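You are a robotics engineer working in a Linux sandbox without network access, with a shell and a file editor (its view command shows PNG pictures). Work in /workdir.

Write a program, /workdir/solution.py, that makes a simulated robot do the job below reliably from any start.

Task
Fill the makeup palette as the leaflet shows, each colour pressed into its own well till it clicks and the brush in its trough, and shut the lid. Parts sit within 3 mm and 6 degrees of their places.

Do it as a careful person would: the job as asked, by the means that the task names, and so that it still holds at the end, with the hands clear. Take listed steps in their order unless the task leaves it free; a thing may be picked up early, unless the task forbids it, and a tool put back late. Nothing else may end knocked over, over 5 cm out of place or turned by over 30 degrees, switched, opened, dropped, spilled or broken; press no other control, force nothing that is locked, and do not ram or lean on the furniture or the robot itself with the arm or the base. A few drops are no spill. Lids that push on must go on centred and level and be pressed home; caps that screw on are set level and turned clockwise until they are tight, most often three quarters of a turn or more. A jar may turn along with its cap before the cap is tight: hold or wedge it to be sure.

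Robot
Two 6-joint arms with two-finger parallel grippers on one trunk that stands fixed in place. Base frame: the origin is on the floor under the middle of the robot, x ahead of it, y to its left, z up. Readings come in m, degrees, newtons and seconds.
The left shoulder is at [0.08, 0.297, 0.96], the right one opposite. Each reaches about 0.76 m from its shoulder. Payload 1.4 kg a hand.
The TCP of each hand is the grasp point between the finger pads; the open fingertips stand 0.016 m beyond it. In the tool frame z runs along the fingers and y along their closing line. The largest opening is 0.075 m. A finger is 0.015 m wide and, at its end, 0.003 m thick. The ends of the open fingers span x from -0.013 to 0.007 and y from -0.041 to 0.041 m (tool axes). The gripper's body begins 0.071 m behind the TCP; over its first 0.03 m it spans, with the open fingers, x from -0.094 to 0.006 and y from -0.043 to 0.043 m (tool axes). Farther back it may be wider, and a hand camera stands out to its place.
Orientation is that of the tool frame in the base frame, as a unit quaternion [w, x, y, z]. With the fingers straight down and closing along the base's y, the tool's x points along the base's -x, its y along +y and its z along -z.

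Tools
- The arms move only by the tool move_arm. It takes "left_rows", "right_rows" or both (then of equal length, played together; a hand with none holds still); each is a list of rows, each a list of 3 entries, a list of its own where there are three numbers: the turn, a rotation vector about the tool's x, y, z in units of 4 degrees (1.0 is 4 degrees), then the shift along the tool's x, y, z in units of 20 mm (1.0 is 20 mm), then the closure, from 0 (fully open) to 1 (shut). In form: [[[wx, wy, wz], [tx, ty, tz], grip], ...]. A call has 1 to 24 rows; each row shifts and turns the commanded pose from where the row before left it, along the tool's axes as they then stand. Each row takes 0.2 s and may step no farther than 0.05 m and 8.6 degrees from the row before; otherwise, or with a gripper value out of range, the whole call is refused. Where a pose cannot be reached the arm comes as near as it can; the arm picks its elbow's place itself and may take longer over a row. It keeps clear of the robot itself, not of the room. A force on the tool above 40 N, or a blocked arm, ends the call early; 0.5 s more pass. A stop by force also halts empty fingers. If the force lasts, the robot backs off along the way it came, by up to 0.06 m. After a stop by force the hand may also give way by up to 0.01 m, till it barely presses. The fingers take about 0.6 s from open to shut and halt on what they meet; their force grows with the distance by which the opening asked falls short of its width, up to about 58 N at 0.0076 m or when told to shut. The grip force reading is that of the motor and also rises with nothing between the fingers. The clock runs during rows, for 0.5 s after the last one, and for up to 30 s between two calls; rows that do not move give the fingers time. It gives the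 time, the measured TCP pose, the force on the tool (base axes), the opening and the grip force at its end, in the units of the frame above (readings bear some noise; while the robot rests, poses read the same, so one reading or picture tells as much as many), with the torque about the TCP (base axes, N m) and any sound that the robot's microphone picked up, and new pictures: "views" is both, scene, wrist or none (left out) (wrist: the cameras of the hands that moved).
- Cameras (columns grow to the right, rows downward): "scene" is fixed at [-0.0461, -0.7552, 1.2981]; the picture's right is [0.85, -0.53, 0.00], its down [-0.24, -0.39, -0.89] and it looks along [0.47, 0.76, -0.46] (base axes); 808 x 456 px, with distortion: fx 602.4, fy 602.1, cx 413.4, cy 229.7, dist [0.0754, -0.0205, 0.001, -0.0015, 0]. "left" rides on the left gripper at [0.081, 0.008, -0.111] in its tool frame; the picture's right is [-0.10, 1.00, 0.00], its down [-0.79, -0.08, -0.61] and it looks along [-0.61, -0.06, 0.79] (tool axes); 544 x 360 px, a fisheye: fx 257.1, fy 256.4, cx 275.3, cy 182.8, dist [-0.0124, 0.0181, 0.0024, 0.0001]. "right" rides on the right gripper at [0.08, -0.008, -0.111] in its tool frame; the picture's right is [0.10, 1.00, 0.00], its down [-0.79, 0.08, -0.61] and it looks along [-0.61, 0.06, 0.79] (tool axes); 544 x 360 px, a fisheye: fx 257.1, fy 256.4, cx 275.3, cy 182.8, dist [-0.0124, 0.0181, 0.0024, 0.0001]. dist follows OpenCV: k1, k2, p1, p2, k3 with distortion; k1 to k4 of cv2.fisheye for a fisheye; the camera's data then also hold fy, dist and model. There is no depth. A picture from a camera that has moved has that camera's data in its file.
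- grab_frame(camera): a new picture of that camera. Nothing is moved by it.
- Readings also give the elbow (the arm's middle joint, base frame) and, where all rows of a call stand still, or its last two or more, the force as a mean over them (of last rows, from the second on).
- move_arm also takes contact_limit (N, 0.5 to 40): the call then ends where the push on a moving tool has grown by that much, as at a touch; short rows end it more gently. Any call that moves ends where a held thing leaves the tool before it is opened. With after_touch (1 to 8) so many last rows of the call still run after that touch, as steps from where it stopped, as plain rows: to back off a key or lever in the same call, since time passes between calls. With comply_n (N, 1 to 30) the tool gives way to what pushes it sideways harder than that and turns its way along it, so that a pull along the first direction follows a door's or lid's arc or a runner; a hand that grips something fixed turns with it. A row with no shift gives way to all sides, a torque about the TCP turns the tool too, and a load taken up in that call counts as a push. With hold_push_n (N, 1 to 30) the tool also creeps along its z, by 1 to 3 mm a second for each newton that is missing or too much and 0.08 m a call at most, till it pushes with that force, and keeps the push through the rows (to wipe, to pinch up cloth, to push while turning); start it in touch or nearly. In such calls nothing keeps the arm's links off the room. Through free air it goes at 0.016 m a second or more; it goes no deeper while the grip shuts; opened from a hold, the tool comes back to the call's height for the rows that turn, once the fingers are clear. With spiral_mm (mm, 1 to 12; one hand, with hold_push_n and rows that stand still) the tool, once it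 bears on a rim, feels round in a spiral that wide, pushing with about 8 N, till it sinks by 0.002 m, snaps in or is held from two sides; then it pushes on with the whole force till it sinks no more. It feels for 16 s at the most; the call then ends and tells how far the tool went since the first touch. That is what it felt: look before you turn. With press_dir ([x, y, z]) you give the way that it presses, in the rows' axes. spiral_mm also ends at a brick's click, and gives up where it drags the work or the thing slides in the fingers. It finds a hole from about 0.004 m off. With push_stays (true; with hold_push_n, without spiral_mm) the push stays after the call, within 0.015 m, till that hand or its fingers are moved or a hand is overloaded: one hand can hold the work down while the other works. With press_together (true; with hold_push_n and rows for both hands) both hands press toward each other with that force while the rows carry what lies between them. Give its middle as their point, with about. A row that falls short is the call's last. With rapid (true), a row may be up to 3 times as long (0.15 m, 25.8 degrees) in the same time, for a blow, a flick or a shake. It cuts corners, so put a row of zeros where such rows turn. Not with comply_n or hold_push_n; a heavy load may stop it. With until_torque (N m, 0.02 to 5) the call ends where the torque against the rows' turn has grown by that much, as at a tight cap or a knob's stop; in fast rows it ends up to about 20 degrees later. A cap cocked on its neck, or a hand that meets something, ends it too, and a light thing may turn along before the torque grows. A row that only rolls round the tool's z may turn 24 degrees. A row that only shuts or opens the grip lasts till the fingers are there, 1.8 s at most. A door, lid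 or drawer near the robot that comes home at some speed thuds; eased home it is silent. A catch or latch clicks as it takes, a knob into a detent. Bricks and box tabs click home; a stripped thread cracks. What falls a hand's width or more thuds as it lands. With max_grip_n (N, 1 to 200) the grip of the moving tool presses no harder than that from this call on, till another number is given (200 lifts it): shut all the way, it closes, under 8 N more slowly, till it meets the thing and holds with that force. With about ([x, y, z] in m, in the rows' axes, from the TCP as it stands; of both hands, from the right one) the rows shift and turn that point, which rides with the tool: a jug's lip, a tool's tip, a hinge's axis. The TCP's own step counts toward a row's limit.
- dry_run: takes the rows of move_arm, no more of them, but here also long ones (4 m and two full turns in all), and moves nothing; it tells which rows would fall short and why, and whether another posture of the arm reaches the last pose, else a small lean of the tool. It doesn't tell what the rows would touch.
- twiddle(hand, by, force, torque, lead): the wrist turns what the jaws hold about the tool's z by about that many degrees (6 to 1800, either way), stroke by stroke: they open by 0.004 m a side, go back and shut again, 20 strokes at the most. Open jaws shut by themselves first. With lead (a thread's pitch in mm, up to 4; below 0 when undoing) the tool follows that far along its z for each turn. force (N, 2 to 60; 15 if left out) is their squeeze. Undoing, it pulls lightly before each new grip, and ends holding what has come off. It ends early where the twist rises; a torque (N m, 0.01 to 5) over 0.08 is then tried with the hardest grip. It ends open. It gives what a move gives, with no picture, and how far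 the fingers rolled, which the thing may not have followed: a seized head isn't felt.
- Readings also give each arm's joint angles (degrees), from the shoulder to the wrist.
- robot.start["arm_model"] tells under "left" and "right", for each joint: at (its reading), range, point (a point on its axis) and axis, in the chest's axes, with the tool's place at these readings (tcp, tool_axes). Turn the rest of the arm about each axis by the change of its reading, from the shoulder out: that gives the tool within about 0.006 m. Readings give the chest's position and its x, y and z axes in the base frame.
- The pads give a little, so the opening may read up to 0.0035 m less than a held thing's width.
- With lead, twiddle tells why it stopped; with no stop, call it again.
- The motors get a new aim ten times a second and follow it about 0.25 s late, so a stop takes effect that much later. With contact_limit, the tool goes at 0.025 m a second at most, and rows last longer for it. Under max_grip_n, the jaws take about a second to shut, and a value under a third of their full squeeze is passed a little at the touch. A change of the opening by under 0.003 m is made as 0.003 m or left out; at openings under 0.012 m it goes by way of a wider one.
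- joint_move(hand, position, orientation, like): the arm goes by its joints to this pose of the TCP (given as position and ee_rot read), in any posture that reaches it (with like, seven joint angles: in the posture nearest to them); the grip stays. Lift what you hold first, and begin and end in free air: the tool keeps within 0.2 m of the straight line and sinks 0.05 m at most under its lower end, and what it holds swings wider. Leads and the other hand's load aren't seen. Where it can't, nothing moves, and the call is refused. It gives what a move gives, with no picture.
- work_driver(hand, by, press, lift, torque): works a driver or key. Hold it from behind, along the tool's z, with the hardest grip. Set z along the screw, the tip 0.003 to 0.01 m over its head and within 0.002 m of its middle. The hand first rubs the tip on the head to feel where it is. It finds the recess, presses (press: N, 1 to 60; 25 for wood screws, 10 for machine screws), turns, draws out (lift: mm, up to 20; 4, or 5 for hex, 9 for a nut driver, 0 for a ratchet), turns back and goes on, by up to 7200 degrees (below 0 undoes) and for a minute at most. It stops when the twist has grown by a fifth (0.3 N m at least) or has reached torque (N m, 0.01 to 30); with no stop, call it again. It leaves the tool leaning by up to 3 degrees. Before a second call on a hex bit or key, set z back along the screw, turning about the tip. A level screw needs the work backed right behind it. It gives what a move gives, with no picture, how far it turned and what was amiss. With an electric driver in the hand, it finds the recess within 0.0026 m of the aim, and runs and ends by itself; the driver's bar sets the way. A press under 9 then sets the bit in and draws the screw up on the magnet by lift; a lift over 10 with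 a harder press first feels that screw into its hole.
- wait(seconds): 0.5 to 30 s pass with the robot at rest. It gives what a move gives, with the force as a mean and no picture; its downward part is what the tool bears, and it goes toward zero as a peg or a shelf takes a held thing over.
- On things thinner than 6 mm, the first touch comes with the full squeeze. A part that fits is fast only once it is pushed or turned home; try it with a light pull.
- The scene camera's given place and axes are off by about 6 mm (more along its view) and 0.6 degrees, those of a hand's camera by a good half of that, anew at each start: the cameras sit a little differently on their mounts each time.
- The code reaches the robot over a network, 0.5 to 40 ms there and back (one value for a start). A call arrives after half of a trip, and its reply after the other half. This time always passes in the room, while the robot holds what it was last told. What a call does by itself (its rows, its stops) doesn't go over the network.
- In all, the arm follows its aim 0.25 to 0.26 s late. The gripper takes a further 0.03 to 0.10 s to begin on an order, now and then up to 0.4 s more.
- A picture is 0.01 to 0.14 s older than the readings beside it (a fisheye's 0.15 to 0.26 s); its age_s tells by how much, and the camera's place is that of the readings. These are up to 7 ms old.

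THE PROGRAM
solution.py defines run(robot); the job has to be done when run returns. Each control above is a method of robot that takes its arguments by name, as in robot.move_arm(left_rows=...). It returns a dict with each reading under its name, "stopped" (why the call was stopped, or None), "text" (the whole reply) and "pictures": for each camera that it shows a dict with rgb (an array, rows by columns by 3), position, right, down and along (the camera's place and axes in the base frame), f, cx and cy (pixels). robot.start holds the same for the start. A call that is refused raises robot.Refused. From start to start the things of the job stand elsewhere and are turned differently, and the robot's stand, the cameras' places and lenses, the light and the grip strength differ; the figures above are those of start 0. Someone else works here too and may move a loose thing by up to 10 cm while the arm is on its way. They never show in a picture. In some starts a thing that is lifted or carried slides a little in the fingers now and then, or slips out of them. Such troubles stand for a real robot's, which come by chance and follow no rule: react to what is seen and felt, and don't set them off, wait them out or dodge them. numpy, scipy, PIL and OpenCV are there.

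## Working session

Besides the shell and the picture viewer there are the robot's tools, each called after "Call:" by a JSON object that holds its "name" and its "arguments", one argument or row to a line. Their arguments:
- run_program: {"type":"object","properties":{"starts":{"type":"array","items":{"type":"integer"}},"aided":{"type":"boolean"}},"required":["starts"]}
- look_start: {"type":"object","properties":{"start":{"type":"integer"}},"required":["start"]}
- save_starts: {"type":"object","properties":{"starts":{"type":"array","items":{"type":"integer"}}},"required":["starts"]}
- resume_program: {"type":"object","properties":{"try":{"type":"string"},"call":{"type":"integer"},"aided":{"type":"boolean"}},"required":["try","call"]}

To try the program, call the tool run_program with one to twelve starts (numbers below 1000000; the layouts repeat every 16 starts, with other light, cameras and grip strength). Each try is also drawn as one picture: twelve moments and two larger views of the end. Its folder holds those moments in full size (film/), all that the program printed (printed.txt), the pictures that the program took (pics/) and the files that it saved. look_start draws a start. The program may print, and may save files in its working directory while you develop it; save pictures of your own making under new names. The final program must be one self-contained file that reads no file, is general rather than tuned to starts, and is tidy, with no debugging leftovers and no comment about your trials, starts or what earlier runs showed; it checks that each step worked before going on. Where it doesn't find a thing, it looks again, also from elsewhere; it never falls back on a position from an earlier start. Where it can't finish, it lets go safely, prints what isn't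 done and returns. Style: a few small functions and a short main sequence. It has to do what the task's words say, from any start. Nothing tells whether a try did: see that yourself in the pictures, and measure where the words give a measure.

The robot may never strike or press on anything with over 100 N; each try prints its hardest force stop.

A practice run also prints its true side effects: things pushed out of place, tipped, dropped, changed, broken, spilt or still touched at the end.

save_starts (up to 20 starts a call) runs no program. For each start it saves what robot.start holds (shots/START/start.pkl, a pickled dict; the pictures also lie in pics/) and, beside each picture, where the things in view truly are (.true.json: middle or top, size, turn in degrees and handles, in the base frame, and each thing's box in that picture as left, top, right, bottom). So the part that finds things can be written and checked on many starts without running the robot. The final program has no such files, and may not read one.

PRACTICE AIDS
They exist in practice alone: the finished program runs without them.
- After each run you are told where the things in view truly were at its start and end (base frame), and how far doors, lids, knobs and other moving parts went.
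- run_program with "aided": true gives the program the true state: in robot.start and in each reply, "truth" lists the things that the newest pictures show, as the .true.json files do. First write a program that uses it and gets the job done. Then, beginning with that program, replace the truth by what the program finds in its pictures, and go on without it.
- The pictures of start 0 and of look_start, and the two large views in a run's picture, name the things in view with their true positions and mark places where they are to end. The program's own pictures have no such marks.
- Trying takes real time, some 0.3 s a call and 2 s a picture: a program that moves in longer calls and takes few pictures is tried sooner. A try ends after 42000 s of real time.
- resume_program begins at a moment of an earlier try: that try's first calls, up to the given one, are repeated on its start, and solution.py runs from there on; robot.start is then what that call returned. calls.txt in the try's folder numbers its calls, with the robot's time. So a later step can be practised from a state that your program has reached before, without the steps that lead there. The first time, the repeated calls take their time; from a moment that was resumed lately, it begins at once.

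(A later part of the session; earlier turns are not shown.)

```bash
cd /workdir && cat src/g_plan.py src/n_main.py
```

```text
# ---------------------------------------------------------------- choosing grips
# A cost is near 0 for an easy pose, near 1 for an awkward one and infinite for one that can't be had.

TILTS = rad([-25, -20, -15, -5, 5, 12, 19, 26, 33, 39, 44, 48, 51])
TURNS = {shape: spin(2, np.arange(n) * 2 * np.pi / n) for shape, n in (("square", 4), ("round", 16), ("brush", 2))}
GRIPS = {**TURNS, "square": spin(2, rad([way + askew for askew in (0, 22.5, 45, 67.5) for way in (0, 90, 180, 270)]))}
SPAN, ASKEW_SPAN = {"square": 0.048, "round": 0.048, "brush": 0.034}, 0.007
WAYS = [(1, 1), (1, -1), (-1, 1), (-1, -1)]
GRIP_HEIGHT, HOVER = 0.007, 0.05
PAD = np.array([0.0015, 0, 0.012])


def hold(tilt):
    """Tool pose for gripping a thing, in the thing's frame."""
    T = pointing(0, tilt) @ frame(p=-PAD)
    return shift(z=GRIP_HEIGHT - apply(T, [(x, 0, TIP[2]) for x in (-0.001, 0.007)])[:, 2].min()) @ T


HOLDS = np.array([hold(tilt) for tilt in TILTS])
TILT_COST = ((TILTS - rad(14)) / rad(40)) ** 2
STEEP_COST = ((TILTS - TILTS.clip(rad(-5), rad(35))) / rad(14)) ** 2


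def backed(T, distance=HOVER):
    """The pose drawn up and back along the fingers."""
    return frame(p=distance * unit(2 * UP - T[..., :3, 2])) @ T


def tipped(shape, way, back=1.0, lean=1.0):
    """A thing over its well, drawn back from one corner and leaning so that this corner dips in first."""
    corner, slope = np.r_[np.multiply(way, CORNER[shape]), 0], lean * rad(np.multiply(way, SLOPE[shape]))
    return frame(turn([-slope[1], slope[0], 0]), corner - back * BACK[shape] * np.r_[way, 0]) @ frame(p=-corner)


CORNER = {"square": (0.014, 0.014), "round": (0.0106, 0.0106), "brush": (0.055, 0.0065)}
SLOPE = {"square": (14, 14), "round": (14, 14), "brush": (3.5, 24)}
BACK = {"square": 0.006, "round": 0.006, "brush": 0.005}


def margins(scene, side, poses, opening, boxes, touched=()):
    """Angle left to the joints' ends and distance left to the boxes. Only the fingers may meet the table and touched."""
    q = scene.calibration.joints(side, poses)
    room, distance = joint_room(q), np.full(q.shape[:-1], -1.0)
    able = room > rad(3)
    centres, radii = arm_spheres(side, inverse(side, poses[able]), opening)
    finger = np.arange(len(radii)) < 2 * len(FINGER)
    free = np.minimum(clearance(centres[:, finger], radii[finger], boxes) + 0.003,
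                      clearance(centres[:, ~finger], radii[~finger], [TABLE_TOP, *boxes, *touched]))
    near = centres[:, :2 * len(FINGER) + len(HAND), 0].min(1) < 0.25
    as_read = clearance(*arm_spheres(side, q[able][near], opening), ROBOT_BASE)  # the robot's own guard goes by this
    free[near] = np.minimum(free[near], 0.7 * as_read + 0.0025)
    distance[able] = free
    return room, distance


def strain(*arguments):
    """Cost of tool poses; takes what margins takes."""
    room, free = margins(*arguments)
    cost = 1.5 * np.maximum(1 - room / rad(22), 0) ** 2 + np.maximum(1 - free / 0.025, 0) ** 2
    return np.where(free > 0.006, cost, np.inf)


def worst(scene, side, stages, *surroundings):
    """Cost of moves, each given by a few poses that it passes; stages holds one stack of poses for each."""
    stages = np.broadcast_arrays(*stages)
    cost = np.zeros(stages[0].shape[:-2])
    for poses in stages:
        left = np.isfinite(cost)
        if left.any():
            cost[left] = np.maximum(cost[left], strain(scene, side, poses[left], *surroundings))
    return cost


def grip_costs(scene, thing, pose, palette, askew=False):
    """Cost of taking or leaving a thing at a pose, by side, turn and tilt; high where the hand's camera can't see it.

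    A grip askew is only good for putting the thing by."""
    G, squarely = pose @ GRIPS[thing.shape][:, None] @ HOLDS, len(TURNS[thing.shape])
    cost = np.full((len(SIDES),) + G.shape[:2], np.inf)
    for i, side in enumerate(SIDES):
        boxes = scene.obstacles(side, palette, thing)
        cost[i, :squarely] = worst(scene, side, [G[:squarely], backed(G[:squarely])], SPAN[thing.shape], boxes)
        if askew:
            cost[i, squarely:] = 1 + worst(scene, side, [G[squarely:], backed(G[squarely:])],
                                           SPAN[thing.shape] + ASKEW_SPAN, boxes)
        eyes = (backed(G) @ scene.calibration.mount(side))[..., :3, 3]
        cost[i] += 2 * blocked(eyes, pose[:3, 3] - eyes, [ROBOT_BASE[0], *lid_bars(palette, scene.lid)], 1)
    return cost + TILT_COST


def taking_costs(scene, thing, palette, askew=False):
    return grip_costs(scene, thing, thing.pose, palette, askew) + 0.15 * thing.failed


def taking_cost(scene, thing, palette):
    cost = taking_costs(scene, thing, palette).min()
    return cost if cost < 1.5 else taking_costs(scene, thing, palette, True).min()


def well_costs(scene, side, k, palette, holds=HOLDS):
    """Cost of setting a thing into well k, by turn, hold and leading corner."""
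    shape, room = SHAPES[k], (0.04, *scene.at_palette(side, palette))
    W = well_frame(palette, k) @ TURNS[shape][:, None]
    level = worst(scene, side, [shift(z=-0.005) @ W @ holds, backed(W @ holds, HOVER - 0.012)], *room)
    cost, able = np.full(level.shape + (len(WAYS),), np.inf), np.isfinite(level)
    for i, way in enumerate(WAYS):
        push = W[..., :3, :3] @ unit(np.r_[way, 0.0])
        leaning = (shift(z=-0.003) @ W @ tipped(shape, way) @ holds)[able]
        outward = push @ unit(W[0, 0, :3, 3] - SHOULDER[side]) + np.zeros_like(level)
        cost[able, i] = np.maximum(level[able], strain(scene, side, leaning, *room)) + 0.3 * outward[able].clip(0)
        if shape == "brush":
            cost[(push @ palette[:3, 1] > 0)[:, 0], :, i] = np.inf
    return cost


def setting_costs(scene, k, palette):
    costs = [well_costs(scene, side, k, palette).min(-1) + (0 if side in scene.things[k].sides else np.inf)
             for side in SIDES]
    return TILT_COST + STEEP_COST + costs


def match(shape, taking, leaving):
    """Cost, side, turn at the start, turn at the end and tilt of the best carry. Only a pan may be left turned."""
    cost = taking[:, :, None] + leaving[:, None, :len(TURNS[shape])]
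    if shape == "brush":
        cost[:, [0, 1], [1, 0]] = np.inf
    side, *rest = np.unravel_index(cost.argmin(), cost.shape)
    return cost.min(), SIDES[side], *rest


# ---------------------------------------------------------------- putting things by

def free_spots(scene, thing, palettes):
    """Poses on the table that leave the fingers room beside the other things and the palette at any of its poses."""
    boxes = scene.loose_boxes(thing) + [leaflet_box(scene.leaflet), *ROBOT_BASE]
    boxes += [box(P, (-0.12, -0.072, 0), (0.12, 0.13, 0.02)) for P in palettes]
    yaws = {"square": (-30, 0, 30), "round": (0,), "brush": range(0, 360, 30)}[thing.shape]
    spots = np.array([lying(x, y, rad(yaw)) for x in np.arange(0.24, 0.66, 0.025)
                      for y in np.arange(-0.45, 0.45, 0.025) for yaw in yaws])
    S = thing_spheres(thing.shape)
    spots = spots[clearance(apply(spots, S[:, :3]), S[:, 3], boxes) > 0.03]
    return [T for T in spots if scene.inland(apply(T, S[:, :3])) > 0.005]


def plan_relay(scene, k, palettes, rng):
    """Cost, spot and carry for putting thing k by, so that it can go into its well at the palette's last pose."""
    def onward(there):
        return min(match(thing.shape, there, setting)[0], HOPELESS + min(there.min(), 2))
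    thing, best = scene.things[k], (np.inf, None, None)
    taking, setting = taking_costs(scene, thing, palettes[0], True), setting_costs(scene, k, palettes[-1])
    spots = free_spots(scene, thing, palettes) if np.isfinite(taking.min()) else []
    for i in rng.permutation(len(spots))[:120]:
        there = grip_costs(scene, thing, spots[i], palettes[0])
        carry = match(thing.shape, taking, there)
        cost = carry[0] + 0.5 * gap(spots[i], thing.pose)
        if cost >= best[0]:
            continue
        exact = onward(there if len(palettes) == 1 else grip_costs(scene, thing, spots[i], palettes[-1]))
        if cost + exact < best[0]:
            astray = [grip_costs(scene, thing, frame(p=d) @ spots[i], palettes[-1]) for d in circle(0.008, 0, 4)[:, :3]]
            cost += min(onward(np.max(astray, 0)), exact + 1)
            best = min(best, (cost, spots[i], carry), key=lambda plan: plan[0])
    return best


HOPELESS = 6


def plan_rescue(scene, thing):
    """Side and tool pose for taking a thing off the palette; the fingers stay above any seated pan in their way."""
    turned = thing.pose @ GRIPS[thing.shape]
    path = beads((0, -0.033, 0, 0.007), (0, 0.033, 0, 0.007), 8)
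    crowded = clearance(apply(turned, path[:, :3]), path[:, 3], scene.seated_boxes()) < 0
    tips = np.where(crowded, WELL_FLOOR + HEIGHT, PALETTE_TOP) + 0.0015
    G = (frame(p=np.outer(tips - PALETTE_TOP - GRIP_HEIGHT, UP)) @ turned)[:, None] @ HOLDS
    cost = [worst(scene, side, [G, backed(G)], SPAN[thing.shape] + ASKEW_SPAN, *scene.at_palette(side, scene.palette))
            for side in SIDES] + TILT_COST + 0.5 * thing.failed + crowded[:, None]
    cost[:, len(TURNS[thing.shape]):] += 0.4
    if not np.isfinite(cost.min()):
        raise Trouble("a fallen thing is out of reach")
    side, way, tilt = np.unravel_index(cost.argmin(), cost.shape)
    thing.failed[side, way] += 1
    return SIDES[side], G[way, tilt]


# ---------------------------------------------------------------- shutting the lid

LID_ARC = rad([100, 80, 55, 30, 8])
LID_SPOT = np.array([0, 0.136, 0.013])


def stances(side, point):
    """Tool axes from which to work at a point, and their cost."""
    yaw, tilt = rad(list(itertools.product(range(-90, 91, 30), (-15, 0, 12, 22, 32, 40, 46)))).T
    toward = np.arctan2(*(point - SHOULDER[side])[1::-1])
    return pointing(toward + yaw, tilt), ((tilt - rad(12)) / rad(40)) ** 2 + 0.1 * yaw ** 2


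def tip_at(point, axes):
    return frame(p=point) @ axes @ frame(p=-TIP)


def plan_press(scene, side, point):
    """Cost and pose for pressing hard on a point with shut fingers; it counts how far the hand has to go."""
    axes, cost = stances(side, point)
    G = tip_at(point, axes)
    cost += worst(scene, side, [G, backed(G, 0.03)], 0, *scene.at_palette(side, scene.palette))
    for force in (15, 32):
        q = scene.calibration.joints(side, G)
        q += give(side, q, -force * UP)
        cost[(joint_room(q) < rad(1)) | (clearance(*arm_spheres(side, q, 0), ROBOT_BASE) < 0.01)] += 3
    cost += 0.3 * np.linalg.norm(G - scene.arms[side].pose, axis=(1, 2))
    return cost.min(), G[cost.argmin()]


def plan_closing(scene, palette):
    """Cost, side, first pose and point on the lid for hooking shut fingers over the lid and drawing it down."""
    best, lid = (np.inf,), lid_frame(palette, scene.lid)
    slim = box(lid, (-0.12, 0, 0), (0.12, LID_LENGTH, 0.012))
    spots = LID_SPOT + np.array([(x, 0, 0) for x in (-0.103, 0, 0.103)])[:, None, None]
    behind = np.array([(0, 0, z) for z in (0.018, 0.028, 0.04)])[:, None]
    for side in SIDES:
        axes, cost = stances(side, palette[:3, 3])
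        first = tip_at(apply(lid, spots + behind), axes)
        cost = 0.5 * cost + 3 * behind[..., 2] + 0.5 * worst(
            scene, side, [first, backed(first, 0.02), backed(first, 0.04)], 0, scene.furniture(side) + [slim])
        along = np.zeros(cost.shape)
        for angle in LID_ARC:
            left, lids = np.isfinite(cost + along), [lid_box(palette, max(angle - ahead, 0)) for ahead in (0, 0.25)]
            poses = tip_at(apply(lid_frame(palette, angle), spots + 0 * behind), axes)[left]
            along[left] = np.maximum(along[left], strain(scene, side, poses, 0, scene.furniture(side), lids))
        i = np.unravel_index((cost + along).argmin(), cost.shape)
        best = min(best, ((cost + along)[i], side, first[i], spots[i[0], 0, 0]), key=lambda plan: plan[0])
    return best


# ---------------------------------------------------------------- moving the palette

def handles(scene):
    """Frames, on the palette, of the ribs that can be pinched: between empty wells, and beside the trough."""
    empty = [np.array(WELLS[k]) for k in range(12) if not scene.things[k].seated]
    pairs = [(a, b) for a, b in itertools.permutations(empty, 2) if np.linalg.norm(a - b) < 0.05]
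    pairs += [pair for y in (-0.03, 0.02) for pair in itertools.permutations(np.array([[0.093, y], [0.139, y]]))]
    return np.array([lying(*(a + b) / 2, np.arctan2(*(b - a)[::-1]) + np.pi / 2, WELL_FLOOR - GRIP_HEIGHT)
                     for a, b in pairs])


def sweep(start, goal):
    return [blend(start, goal, f) for f in np.linspace(0, 1, 7)]


def in_the_way(scene, palettes):
    """Wells of the loose things that the palette would come near."""
    def room(thing, poses):
        S = thing_spheres(thing.shape)
        return clearance(apply(thing.pose, S[:, :3])[None], S[:, 3], [palette_box(P) for P in poses])[0]
    return [k for k, thing in enumerate(scene.things)
            if not thing.seated and room(thing, palettes[1:]) < min(0.02, room(thing, palettes[:1]) - 0.003)]


def outlook(scene, palette, cleared, limit):
    """Cost of all the steps left with the palette at this pose, the next one counting most; given up at limit."""
    todo = [k for k, thing in enumerate(scene.things) if not thing.seated]
    total, later = 0, 0.5 if len(todo) > LAST_STEPS else 1.5
    for k in todo:
        thing, weight = scene.things[k], 3 if k == todo[0] else later
        if total < limit and (k == todo[0] or k in (3, 4, 8, 11, 12)):
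            total += weight * min(setting_costs(scene, k, palette).min(), HOPELESS)
        if total < limit and k not in cleared:
            total += (3 if k == todo[0] else 0.5) * min(taking_cost(scene, thing, palette), HOPELESS)
    if total < limit:
        total += later * min(plan_closing(scene, palette)[0], HOPELESS)
    return total


LAST_STEPS = 5


def worth_dragging(scene, k):
    """Whether step k is hard with the palette where it is; near the end, while there are still ribs to take, any step."""
    thing, late = scene.things[k], len(WELLS) - k <= LAST_STEPS
    costs = [setting_costs(scene, j, scene.palette).min() for j in range(k, len(WELLS) if late else k + 1)]
    costs += [taking_cost(scene, thing, scene.palette) - 1]
    return max(costs + ([plan_closing(scene, scene.palette)[0]] if late else [])) > 1.1


def plan_drag(scene, rng):
    """Palette poses, side and hold of the drag that helps most, with the things to clear first; None if none helps."""
    start, ribs = scene.palette, handles(scene)[:, None] @ HOLDS[3:]
    rib_cost = TILT_COST[3:] + 4 * np.linalg.norm(ribs[..., :2, 3], axis=-1)
    first = [worst(scene, side, [start @ ribs, backed(start @ ribs)], RIB_SPAN, *scene.at_palette(side, start))
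             for side in SIDES]
    taking = [np.inf if thing.seated else taking_cost(scene, thing, start) for thing in scene.things]
    best, plan, centre = outlook(scene, start, (), np.inf) - 1, None, start
    for n in range(DRAG_TRIES):
        scale = 1 if n < 0.7 * DRAG_TRIES else 0.25
        dx, dy, yaw = rng.normal(0, scale, 3) * [0.08, 0.11, 0.7] * rng.uniform(0.4, 1)
        goal = shift(dx, dy) @ (start if scale == 1 else centre) @ spin(2, yaw)
        palettes = sweep(start, goal)
        if not stands_clear(scene, palettes):
            continue
        cleared = in_the_way(scene, palettes)
        cost = sum(0.7 + 0.5 * taking[k] for k in cleared) + 2 * gap(start, goal) + 0.3 * abs(between(start, goal)[5])
        if cost >= best:
            continue
        pulls = np.array(first)
        for i, side in enumerate(SIDES):
            for P in palettes[::-2][:3]:
                left = np.isfinite(pulls[i])
                along = strain(scene, side, P @ ribs[left], RIB_SPAN, *scene.at_palette(side, P))
                pulls[i][left] = np.maximum(pulls[i][left], along)
        pulls += rib_cost
        cost += 0.5 * pulls.min()
        cost += outlook(scene, goal, cleared, best - cost)
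        if cost < best:
            side, *rib = np.unravel_index(pulls.argmin(), pulls.shape)
            best, plan, centre = cost, (palettes, SIDES[side], ribs[tuple(rib)], cleared), goal
    return plan


DRAG_TRIES, RIB_SPAN = 500, 0.043


def stands_clear(scene, palettes):
    """Whether the palette ends on the table and, with its lid, comes no nearer to the leaflet than is safe."""
    rim = beads((-0.12, 0, 0, 0.01), (0.12, 0, 0, 0.01), 5)

    def room(P):
        rails = [P @ shift(y=-0.072)] + [lid_frame(P, scene.lid) @ shift(y=r) for r in (0, 0.08, LID_LENGTH)]
        return clearance(apply(np.array(rails), rim[:, :3]), rim[:, 3], [leaflet_box(scene.leaflet), *ROBOT_BASE]).min()
    return scene.inland(apply(palettes[-1], box_corners(*PALETTE_HALF, 0, 0))) > -0.02 and \
        min(room(P) for P in palettes[1:]) >= min(0.03, room(palettes[0]))


# ---------------------------------------------------------------- the job

def make_room(scene):
    """Drag the palette to a better place, if there is one; tells whether it did."""
    plan = plan_drag(scene, scene.rng)
    if plan:
        palettes, side, rib, cleared = plan
        for k in cleared:
            _, spot, carry = plan_relay(scene, k, palettes, scene.rng)
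            if spot is None:
                scene.things[k].failed += 10
                raise Trouble("there is no room for the palette")
            relay(scene, scene.things[k], spot, carry)
        drag(scene, take_arm(scene, side), palettes, rib)
    return bool(plan)


def work_toward(scene, k):
    """Put thing k into its well, or else do what has to come first."""
    thing = scene.things[k]
    if worth_dragging(scene, k) and make_room(scene):
        return
    thing.sides = SIDES
    taking, setting = taking_costs(scene, thing, scene.palette, True), setting_costs(scene, k, scene.palette)
    carry = match(thing.shape, taking[:, :len(TURNS[thing.shape])], setting)
    if carry[0] > taking.min() + setting.min() + 0.8:
        cost, *plan = plan_relay(scene, k, [scene.palette], scene.rng)
        if cost < carry[0] and (cost < HOPELESS or taking.min() > 1):
            return relay(scene, thing, *plan)
    if not np.isfinite(carry[0]):
        thing.lost, thing.sides = True, [SIDES[taking.min((1, 2)).argmin()]]
        raise Trouble("a thing or its well is out of reach")
    fill(scene, k, carry)


def free_hands(scene):
    """Get both hands empty and into free air."""
    for arm in scene.arms.values():
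        if arm.load:
            arm.grip(0)
            if arm.opening < HELD_OPENING[arm.load.shape] - 0.004:
                arm.load.fall(arm.pose @ arm.held)
                arm.load = None
        if arm.adrift or arm.pose[2, 3] < TABLE + 0.05:
            arm.lift(0.04)
            arm.find_command()
        if arm.load:
            put_by(scene, arm)


def next_step(scene):
    free_hands(scene)
    strays = [thing for thing in scene.things if thing.lost or thing.fallen is not None]
    if not scene.things:
        survey(scene)
    elif scene.palette_lost:
        find_palette(scene)
    elif strays:
        (find_again if strays[0].lost else rescue)(scene, strays[0])
    elif scene.open_wells:
        k = scene.open_wells[0]
        (press_home if scene.things[k].seated else work_toward)(scene, k)
    else:
        shut_lid(scene)


def withdraw(scene):
    free_hands(scene)
    for arm in scene.arms.values():
        park(scene, arm)


def worked(robot, step, scene):
    try:
        step(scene)
    except (Trouble, robot.Refused) as trouble:
        print("Trouble:", trouble)
        return False
    return True


def run(robot):
    calibration = Calibration(robot.start)
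    scene = Scene(calibration, {side: Arm(robot, side, calibration) for side in SIDES})
    steps = np.zeros(len(WELLS) + 1)
    while scene.lid and steps.max() < 40:
        steps[len(scene.open_wells)] += 1
        worked(robot, next_step, scene)
    clear = any(worked(robot, withdraw, scene) for _ in range(4))
    undone = [f"well {k + 1} ({SHAPES[k]})" for k in scene.open_wells] + ["the lid"] * bool(scene.lid)
    undone += [] if clear else ["drawing the arms back"]
    print("Not done: " + ", ".join(undone) if undone else "The palette is filled and shut.")
```

```bash
cd /workdir && cat src/m_handle.py src/k_travel.py
```

```text
# ---------------------------------------------------------------- taking and leaving things

HELD_OPENING = {"square": 0.0272, "round": 0.0286, "brush": 0.012}


def squared(shape, pose):
    """A thing's pose in the tool frame once the fingers have drawn it to their middle and square to their pads."""
    up, y = unit(pose[:3, 2] * [1, 0, 1]), np.array([0, -1 if shape == "brush" and pose[1, 1] < 0 else 1, 0])
    return frame(np.c_[np.cross(y, up), y, up], apply(pose, (0, 0, HEIGHT / 2)) * [1, 0, 1]) @ shift(z=-HEIGHT / 2)


def hover(scene, arm, thing, grip):
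    """Bring the open hand over a thing and make sure that it is still there."""
    planned = thing.pose @ grip
    travel(scene, arm, backed(planned))
    view, before = look(scene, arm), thing.pose
    seen = notice(view, scene, *around(before, 0.17))
    start = thing.pose if gap(before, thing.pose) < 0.045 else before
    pose = refit(view, table_mask(view, scene), thing.shape, start, LEVEL, 0.008)
    thing.lost = pose is None and thing not in seen
    if pose is not None:
        thing.move_to(levelled(pose))
    if thing.lost or np.linalg.norm(between(planned, thing.pose @ grip) * [1, 1, 1, 0.07, 0.07, 0.07]) > 0.025:
        raise Trouble("the thing has moved")


def straddle(scene, arm, thing, grip):
    """Feel for the table on both sides of a thing, look again and rise to the height for gripping."""
    arm.settle(backed(thing.pose @ grip, 0.02), 0.004, 2)
    arm.touch(shift(z=-GRIP_HEIGHT) @ thing.pose @ grip)
    if apply(arm.pose, arm.fingertips)[:, 2].min() > TABLE + 0.009:
        raise Trouble("a finger has landed on something")
    arm.feel(arm.fingertips, TABLE)
    view, floor = arm.look(), apply(arm.pose, arm.fingertips)[:, 2].min()
    pose = refit(view, table_mask(view, scene), thing.shape, levelled(thing.pose, floor), RESTING, 0.004)
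    thing.move_to(levelled(thing.pose if pose is None else pose, floor))
    if abs(arm.settle(thing.pose @ grip, (0.004, 0.004, 0.0017), 8)[2]) > 0.0025:
        raise Trouble("the fingers are at the wrong height")


def take_hold(arm, thing, askew):
    held = inv(arm.pose) @ thing.pose
    arm.grip(0, max_grip_n=30)
    if not -0.003 < arm.opening - HELD_OPENING[thing.shape] < (0.014 if askew else 0.002):
        arm.release()
        raise Trouble("the grip has missed")
    arm.load, arm.held, thing.failed, thing.lost = thing, squared(thing.shape, held), 0 * thing.failed, False
    arm.slide(backed(arm.pose, 0.03), 0.01)


def pick_up(scene, arm, thing, way, tilt):
    grip, askew = GRIPS[thing.shape][way] @ HOLDS[tilt], way >= len(TURNS[thing.shape])
    thing.failed[SIDES.index(arm.side), way] += 1 + (np.abs(TILTS - TILTS[tilt]) < 0.13)
    arm.grip(SPAN[thing.shape] + ASKEW_SPAN * askew)
    hover(scene, arm, thing, grip)
    straddle(scene, arm, thing, grip)
    take_hold(arm, thing, askew)


def rescue(scene, thing):
    """Take a thing that has fallen on the palette, and put it on the table."""
    side, goal = plan_rescue(scene, thing)
    arm, before, thing.lost = take_arm(scene, side), thing.pose, True
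    arm.grip(SPAN[thing.shape] + ASKEW_SPAN)
    travel(scene, arm, backed(goal))
    view = look(scene, arm)
    check_palette(view, scene, arm)
    if not notice_on_palette(view, scene, thing) or gap(before, thing.pose) > 0.02:
        raise Trouble("the fallen thing lies elsewhere")
    goal, thing.lost = frame(p=(thing.pose - before)[:3, 3]) @ goal, True
    arm.settle(backed(goal, 0.02), 0.003, 2)
    arm.touch(goal, beyond=False)
    take_hold(arm, thing, True)
    put_by(scene, arm)


def let_go(arm):
    arm.slide(arm.pose)
    arm.load.pose, arm.load = arm.pose @ arm.held, None
    arm.release()


def put_down(scene, arm, spot):
    thing = arm.load
    travel(scene, arm, backed(spot @ inv(arm.held), 0.035))
    known = check_load(look(scene, arm), arm)
    arm.touch(spot @ inv(arm.held))
    if known:
        arm.feel(apply(arm.held, corners(thing.shape)), TABLE)
    let_go(arm)
    thing.pose, thing.fallen = levelled(thing.pose), None


def put_by(scene, arm):
    """Leave the load on the nearest free spot that it can be taken from again."""
    places = free_spots(scene, arm.load, [scene.palette]) + [levelled(arm.load.pose)]
    spots = np.array(places)[:, None] @ TURNS[arm.load.shape]
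    G = spots @ inv(arm.held)
    cost = worst(scene, arm.side, [G, backed(G)], SPAN[arm.load.shape], scene.obstacles(arm.side, scene.palette))
    put_down(scene, arm, spots[np.unravel_index((cost.clip(0, HOPELESS) + 3 * gap(G, arm.pose)).argmin(), cost.shape)])


def relay(scene, thing, spot, carry):
    _, side, taking, leaving, tilt = carry
    arm = take_arm(scene, side)
    pick_up(scene, arm, thing, taking, tilt)
    put_down(scene, arm, spot if thing.shape == "brush" else spot @ TURNS[thing.shape][leaving])


# ---------------------------------------------------------------- filling a well

def feel_rim(arm, well):
    """Rest the load on the well's rim; gives the height at which its underside is then thought to be.

    A pan is held off sideways, since the arm may stray along its reach by enough to let it sink in."""
    outward = unit((well[:3, 3] - SHOULDER[arm.side]) * [1, 1, 0])
    aside = 0.007 * well[:3, 1] if arm.load.shape == "brush" else 0.007 * np.cross(outward, UP) - 0.005 * outward
    arm.touch(frame(p=aside) @ well @ inv(arm.held))
    return (arm.pose @ arm.held)[2, 3]


def ease_in(arm, well, way):
    """Dip a corner in, slide it into the well's corner and lay the load level; tells whether it has sunk in."""
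    def at(back, lean, depth):
        return shift(z=-depth) @ well @ tipped(arm.load.shape, way, back, lean) @ inv(arm.held)
    push, parts = well[:3, :3] @ unit(np.r_[way, 0.0]), np.linspace(0.2, 1, 5)
    arm.lift(0.012)
    arm.settle(at(1, 1, -0.008), 0.003, 2)
    depth = arm.touch(at(1, 1, 0.0035), beyond=False) + 0.0035
    arm.follow([at(1 - 1.25 * f, 1, depth) for f in parts], np.outer(parts, 2.3 * push))
    arm.follow([at(0, 1 - f, depth) for f in parts] + [at(0, 0, depth)] * 2,
               [2 * push - f * UP for f in parts] + [-2.5 * UP] * 2, rest=1)
    for force in (4, 6):
        if (arm.pose @ arm.held)[2, 3] > well[2, 3] - 0.003 and arm.support < 6:
            arm.follow([at(0, 0, depth)], -force * UP, rest=1)
    return "snap" in arm.heard or (arm.pose @ arm.held)[2, 3] < well[2, 3] - 0.0025


def set_in(scene, arm, k):
    """Bring the load into well k and leave it there."""
    shape, tried = SHAPES[k], np.zeros(len(WAYS))
    for attempt in range(4):
        cost = well_costs(scene, arm.side, k, scene.palette, inv(arm.held)[None])[:1 if shape == "brush" else None, 0]
        if not np.isfinite(cost.min()):
            raise Trouble("the well can't be reached with this grip")
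        if attempt == 0:
            turned = cost.min(1).argmin()
        way = (cost[turned] + tried).argmin()
        tried[way] += 1
        travel(scene, arm, backed(well_frame(scene.palette, k) @ TURNS[shape][turned] @ inv(arm.held), 0.035))
        view = look(scene, arm)
        check_load(view, arm)
        need_palette(view, scene, arm)
        well = well_frame(scene.palette, k) @ TURNS[shape][turned]
        rim = feel_rim(arm, well)
        sunk = "snap" in arm.heard or ease_in(arm, levelled(well, rim), WAYS[way])
        scene.calibration.palette_moved(scene.palette, 0.0005)
        if sunk:
            return let_go(arm)
        arm.slide(arm.pose)
        arm.lift(0.025)
    raise Trouble("the thing doesn't go into its well")


def fill(scene, k, carry):
    _, side, taking, _, tilt = carry
    arm, thing = take_arm(scene, side), scene.things[k]
    pick_up(scene, arm, thing, taking, tilt)
    arm.heard = ""
    set_in(scene, arm, k)
    thing.seated, thing.fast = True, "snap" in arm.heard


def press_on(scene, point, sound, most, above=0.01):
    """Press on a point with shut fingers; tells whether the sound came."""
    _, pose, side = min(((*plan_press(scene, side, point), side) for side in SIDES), key=lambda plan: plan[0])
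    arm, aim = take_arm(scene, side), pose
    arm.grip(0)
    travel(scene, arm, backed(pose, above + 0.01))
    arm.heard = ""
    for _ in range(3):
        arm.settle(backed(aim, above), 0.003, 2)
        arm.touch(aim)
        miss = (pose - arm.pose)[:3, 3] * [1, 1, 0]
        if np.linalg.norm(miss) < 0.0055:
            break
        aim = frame(p=0.7 * miss) @ aim
    done = arm.press(sound, most)
    arm.lift(0.03)
    return done


def seen_in_well(scene, k):
    points = apply(scene.palette @ seat(k), corners(SHAPES[k]))
    return any(lies_in_well(look_at(scene, points, nearest=0.2), scene, k) for _ in range(3))


def press_home(scene, k):
    """Press a pan that lies in its well till it snaps in. The brush doesn't snap: it gets a light push and a look."""
    thing, brush = scene.things[k], SHAPES[k] == "brush"
    for _ in range(2):
        snapped = press_on(scene, apply(scene.palette @ seat(k), (0, 0, HEIGHT)), "snap", 7 if brush else 29)
        there = snapped or seen_in_well(scene, k)
        thing.fast = snapped or brush and there
        if thing.fast:
            return
        if not there:
            break
    thing.fall(scene.palette @ seat(k))
    raise Trouble("a thing doesn't sit right in its well")


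# ---------------------------------------------------------------- the palette and its lid

def pinch(arm):
    arm.grip(0, max_grip_n=55)
    if not 0.013 < arm.opening < 0.022:
        raise Trouble("the rib is not between the fingers")


def haul(arm, path):
    """Draw the pinched rib through the poses, as hard as it takes, and pinch it anew when the fingers ride up."""
    def way_to(goal):
        return (goal - arm.pose)[:3, 3] * [1, 1, 0]

    def capped(force, most):
        return unit(force) * min(np.linalg.norm(force), most)
    pull = capped(250 * way_to(path[0]), 5)
    for n, goal in enumerate(path + path[-1:] * 2):
        if n >= len(path) and np.linalg.norm(way_to(goal)) < 0.01:
            break
        if arm.opening < 0.0155:
            arm.slide(arm.pose)
            arm.grip(arm.opening + 0.012)
            arm.slide(arm.pose, force=-6 * UP)
            pinch(arm)
        arm.follow([blend(arm.pose, goal, f) for f in (0.25, 0.5, 0.75, 1)], pull - 4 * UP)
        pull = capped(pull + 150 * way_to(goal), 11)
    arm.slide(arm.pose)


def drag(scene, arm, palettes, rib):
    """Pinch a rib of the palette and draw the palette through the poses."""
    arm.grip(RIB_SPAN)
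    travel(scene, arm, backed(scene.palette @ rib))
    need_palette(look(scene, arm), scene, arm)
    arm.settle(backed(scene.palette @ rib, 0.015), 0.003, 2)
    arm.touch(scene.palette @ rib)
    hand = inv(scene.palette) @ arm.pose
    stages = int(np.linalg.norm(between(arm.pose, palettes[-1] @ hand) / np.repeat([0.035, rad(14)], 3))) + 1
    try:
        pinch(arm)
        haul(arm, [blend(palettes[0], palettes[-1], (n + 1) / stages) @ hand for n in range(stages)])
    finally:
        scene.palette_lost = True
        scene.calibration.palette_moved(levelled(arm.pose @ inv(hand)), 0.02)
        arm.release(0.05)
    need_palette(look(scene, arm), scene, arm)


def draw_lid_down(scene):
    """Hook shut fingers over the lid and follow its arc; tells whether that has already made it click."""
    cost, side, first, spot = plan_closing(scene, scene.palette)
    if not np.isfinite(cost):
        raise Trouble("the lid is out of reach")
    arm = take_arm(scene, side)
    arm.grip(0)
    travel(scene, arm, backed(first, 0.04))
    arm.settle(first, 0.005, 2)
    arm.heard, axes, angles = "", frame(first[:3, :3]), np.arange(LID_OPEN - 0.1, 0.1, -0.08)
    arm.follow([tip_at(apply(lid_frame(scene.palette, angle), spot), axes) for angle in angles])
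    arm.lift(0.02)
    return "click" in arm.heard


def shut_lid(scene):
    """Draw the lid down and press it till it clicks. Without the click it is taken to be open still."""
    clicked = draw_lid_down(scene)
    scene.lid = LID_ARC[-1]
    try:
        for _ in range(2):
            clicked = clicked or press_on(scene, apply(lid_frame(scene.palette, 0), LID_SPOT), "click", 29, 0.035)
    finally:
        scene.lid = 0 if clicked else LID_OPEN
    if not clicked:
        look_at(scene, apply(scene.palette, box_corners(*PALETTE_HALF, 0, PALETTE_TOP)))
        raise Trouble("the lid has not clicked")


# ---------------------------------------------------------------- getting about

def headroom(scene, arm, q):
    """Angle left to the joints' ends, and distance of arm and load from all else, in each posture."""
    poses, boxes = forward(arm.side, q), scene.obstacles(arm.side, scene.palette) + [TABLE_TOP]
    room, free = margins(scene, arm.side, poses, arm.opening, boxes)
    if arm.load:
        S = thing_spheres(arm.load.shape)
        free = np.minimum(free, clearance(apply(poses @ arm.held, S[:, :3]), S[:, 3], boxes) + 0.005)
    return room, free


def leg_costs(scene, arm, starts, ends, least):
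    """Cost of moving the joints straight from each start to its end, coming no nearer to anything than least."""
    counts = (np.abs(ends - starts) @ [0.5, 0.45, 0.35, 0.25, 0.25, 0.12] / 0.02).astype(int) + 1
    leg = np.repeat(np.arange(len(counts)), counts)
    part = np.concatenate([(np.arange(n) + 0.5) / n for n in counts])[:, None]
    room, free = headroom(scene, arm, starts[leg] * (1 - part) + ends[leg] * part)
    costs = 1 + 8 * np.clip(1 - free / 0.03, 0, 1.5) ** 2 + (room < rad(7)) + BARRED * (free < least)
    return np.bincount(leg, costs), counts


BARRED = 1000


def route(scene, arm, goal):
    """Joint angles of the stations on a clear way to the goal."""
    ends = inverse(arm.side, np.array([arm.pose, goal]))
    least = min(0.006, headroom(scene, arm, ends)[1].min() - 0.002)
    cost, length = leg_costs(scene, arm, ends[:1], ends[1:], least)
    if cost < length + 5:
        return ends
    stations = [PARKED[arm.side]]
    for T in (arm.pose, goal):
        inward = unit((SHOULDER[arm.side] - T[:3, 3]) * [1, 1, 0])
        stations += [frame(p=h * (UP + k * inward)) @ T for h in (0.025, 0.06, 0.12, 0.18) for k in (0, 0.7)]
        stations += [backed(T, 0.04), T @ shift(z=-0.06)]
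    stations = inverse(arm.side, np.array(stations))
    for count in (14, 60):
        more = np.vstack([stations, ends.mean(0) + scene.rng.normal(0, 0.3, (count, 6)) * [1, 1, 1, 1, 0.3, 1]])
        nodes = np.vstack([ends, more[headroom(scene, arm, more)[1] > max(least, 0)]])
        a, b = np.triu_indices(len(nodes), 1)
        costs = np.zeros((len(nodes),) * 2)
        costs[a, b] = leg_costs(scene, arm, nodes[a], nodes[b], least)[0] + 3
        total, previous = dijkstra(costs, directed=False, indices=1, return_predecessors=True)
        if total[0] < BARRED:
            way = [0]
            while way[-1] != 1:
                way.append(previous[way[-1]])
            return nodes[way]
    raise Trouble("no clear way")


def travel(scene, arm, goal):
    stations, poses = route(scene, arm, goal), []
    for a, b in zip(stations, stations[1:]):
        d = between(*forward(arm.side, np.array([a, b])))
        count = int(max(np.linalg.norm(d[:3]) / 0.03, np.linalg.norm(d[3:]) / rad(7), np.abs(b - a).max() / rad(7))) + 1
        poses += list(forward(arm.side, a + np.r_[np.arange(1, count + 1) - 0.3, count][:, None] / count * (b - a)))
    arm.follow(poses)


def park(scene, arm):
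    if np.linalg.norm(between(arm.pose, PARKED[arm.side]) * [1, 1, 1, 0.1, 0.1, 0.1]) > 0.03:
        travel(scene, arm, PARKED[arm.side])


def take_arm(scene, side):
    """The arm of this side, with the other one out of its way."""
    park(scene, scene.arms[SIDES[side == "left"]])
    return scene.arms[side]


# ---------------------------------------------------------------- looking about

SURVEY = ((0.25, 0.27, 0, -6), (0.44, 0.27, 0, 12), (0.44, 0.25, -50, 15), (0.42, 0.08, -25, 12), (0.26, 0.06, -20, -3))


def look(scene, arm):
    view = arm.look()
    if arm.opening > 0.02:
        see_fingers(view, scene.calibration)
    return view


def tour(scene):
    """Views of the whole table from high above it."""
    views = []
    for side, mirror in zip(SIDES, (1, -1)):
        arm = take_arm(scene, side)
        arm.grip(MAX_OPENING)
        for x, y, yaw, tilt in SURVEY:
            x, y = (x, y) + scene.rng.uniform(-0.01, 0.01, 2)
            travel(scene, arm, shift(x, mirror * y, 0.98) @ pointing(rad(mirror * yaw), rad(tilt)))
            views.append(look(scene, arm))
    return views


def look_at(scene, points, weights=1, nearest=0.27):
    """A view from a place, picked from many at random, that shows the points as well as may be."""
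    best = (-np.inf,)
    screens = [*lid_bars(scene.palette, scene.lid), leaflet_box(scene.leaflet), palette_box(scene.palette), ROBOT_BASE[0]]
    for side, arm in scene.arms.items():
        places = points[scene.rng.integers(len(points), size=300)] * [1, 1, 0] + \
            scene.rng.uniform((-0.22, -0.15, 0.86), (0.08, 0.15, 1.0), (300, 3))
        toward = np.arctan2(*(places - SHOULDER[side]).T[1::-1])
        poses = frame(p=places) @ pointing(toward + scene.rng.uniform(-1.4, 1.4, 300), scene.rng.uniform(-0.3, 0.8, 300))
        room = cv2.erode(np.pad(arm.outlook.open[1:-1, 1:-1], 1).astype(np.uint8), np.ones((21, 21))) > 0
        costs = strain(scene, side, poses, MAX_OPENING, scene.obstacles(side, scene.palette))
        for T, cost in zip(poses[costs < 0.3], costs[costs < 0.3]):
            eye = (T @ scene.calibration.mount(side))[:3, 3]
            shown = within(room, arm.outlook.project(apply(arm.outlook.tool @ inv(T), points)))
            shown = shown * ~blocked(eye, points - eye, screens, 0.93) * (1 - 0.6 * behind_lid(scene, eye, points))
            score = np.sum(weights * shown / np.maximum(np.linalg.norm(points - eye, axis=1), nearest))
            best = max(best, (score * (1 - cost) * scene.rng.uniform(0.9, 1), side, T), key=lambda plan: plan[0])
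    if best[0] <= 0:
        raise Trouble("no place to look from")
    arm = take_arm(scene, best[1])
    arm.grip(MAX_OPENING)
    travel(scene, arm, best[2])
    view = look(scene, arm)
    check_palette(view, scene, arm)
    return view


def patch(pose, radius):
    """Points of the table around a pose."""
    return apply(levelled(pose), np.vstack([circle(r, HEIGHT, 8)[:, :3] for r in (radius / 2, radius)]))


def unseen(scene, views):
    """Points of the table near the palette, weighted by how poorly the views have shown them."""
    points = patch(scene.palette, 0)[0] + [(x, y, 0) for x, y in itertools.product(np.arange(-0.39, 0.4, 0.025), repeat=2)]
    points = points[(points[:, 0] > 0.19) & (points[:, 0] < 0.76) & (np.abs(points[:, 1]) < 0.46)]
    rims = (points[:, None] + circle(0.016, 0, 4)[:, :3])
    shown = sum(within(table_mask(view, scene), view.project(rims)).all(1) / ((points - view.eye) ** 2).sum(1) *
                (1 - 0.6 * behind_lid(scene, view.eye, points)) for view in views)
    free = clearance(points[:, None], np.zeros(1), [palette_box(scene.palette), leaflet_box(scene.leaflet)]) > 0.015
    free &= apply(inv(scene.leaflet), points)[:, 2] > 0
    return points[free], np.exp(-shown[free] / 4)


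def find_palette(scene):
    for _ in range(3):
        views = tour(scene)
        if locate_palette(views, scene.calibration, scene.empty):
            scene.palette_lost = False
            return views
    raise Trouble("palette not found")


def find_colours(scene, views):
    """The colour for each well, read from the leaflet."""
    for _ in range(5):
        scene.leaflet = locate_leaflet(views)
        if scene.leaflet is None:
            views += tour(scene)
            continue
        best = sorted((one for view in views for one in read_leaflet(view, scene)), key=lambda one: -one[0])[:3]
        if len(best) == 3 and best[1][0] > 1.1:
            return np.median([colours for _, colours in best], 0)
        views.append(look_at(scene, apply(scene.leaflet @ shift(z=0.02), np.vstack(PRINTED_PANS[list(LEGIBLE)]))))
    raise Trouble("leaflet not read")


def find_things(scene, views, colours):
    """Look closer, and from other sides, till there is a thing for each well."""
    sighted = [thing for view in views for thing in sightings(view, scene)]
    for more in range(12):
        things = merge(sighted)
        found = assign([thing for thing in things if thing.weight > (0.8 if more < 6 else 0.3)], colours)
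        if found:
            return found
        points, weights = unseen(scene, views)
        for thing in things:
            weights[np.linalg.norm(points - thing.pose[:3, 3], axis=1) < 0.03] += thing.weight * (thing.weight < 0.8) * 3
        views.append(look_at(scene, points[weights > 0.2], weights[weights > 0.2]))
        sighted += sightings(views[-1], scene)
    raise Trouble("pans or brush not found")


def survey(scene):
    for arm in scene.arms.values():
        arm.slide(PARKED[arm.side], 0.04)
    views = find_palette(scene)
    colours = find_colours(scene, views)
    scene.table_hue = {side: table_hue([view for view in views if view.side == side], scene) for side in SIDES}
    scene.things = find_things(scene, views, colours)
    scene.map_ground()


def search(scene, pose):
    """Views around a place, then of the whole table, then of what these have not shown."""
    views = []
    for radius in (0.08, 0.12, 0.12, 0.2, 0.2):
        views.append(look_at(scene, patch(pose, radius)))
        yield views[-1]
    views += tour(scene)
    yield from views[5:]
    for _ in range(5):
        views.append(look_at(scene, *unseen(scene, views)))
        yield views[-1]


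def find_again(scene, thing):
    for view in search(scene, thing.pose):
        if thing in notice(view, scene) or thing.fallen is not None and notice_on_palette(view, scene, thing):
            return
    raise Trouble("a thing is not to be found")
```

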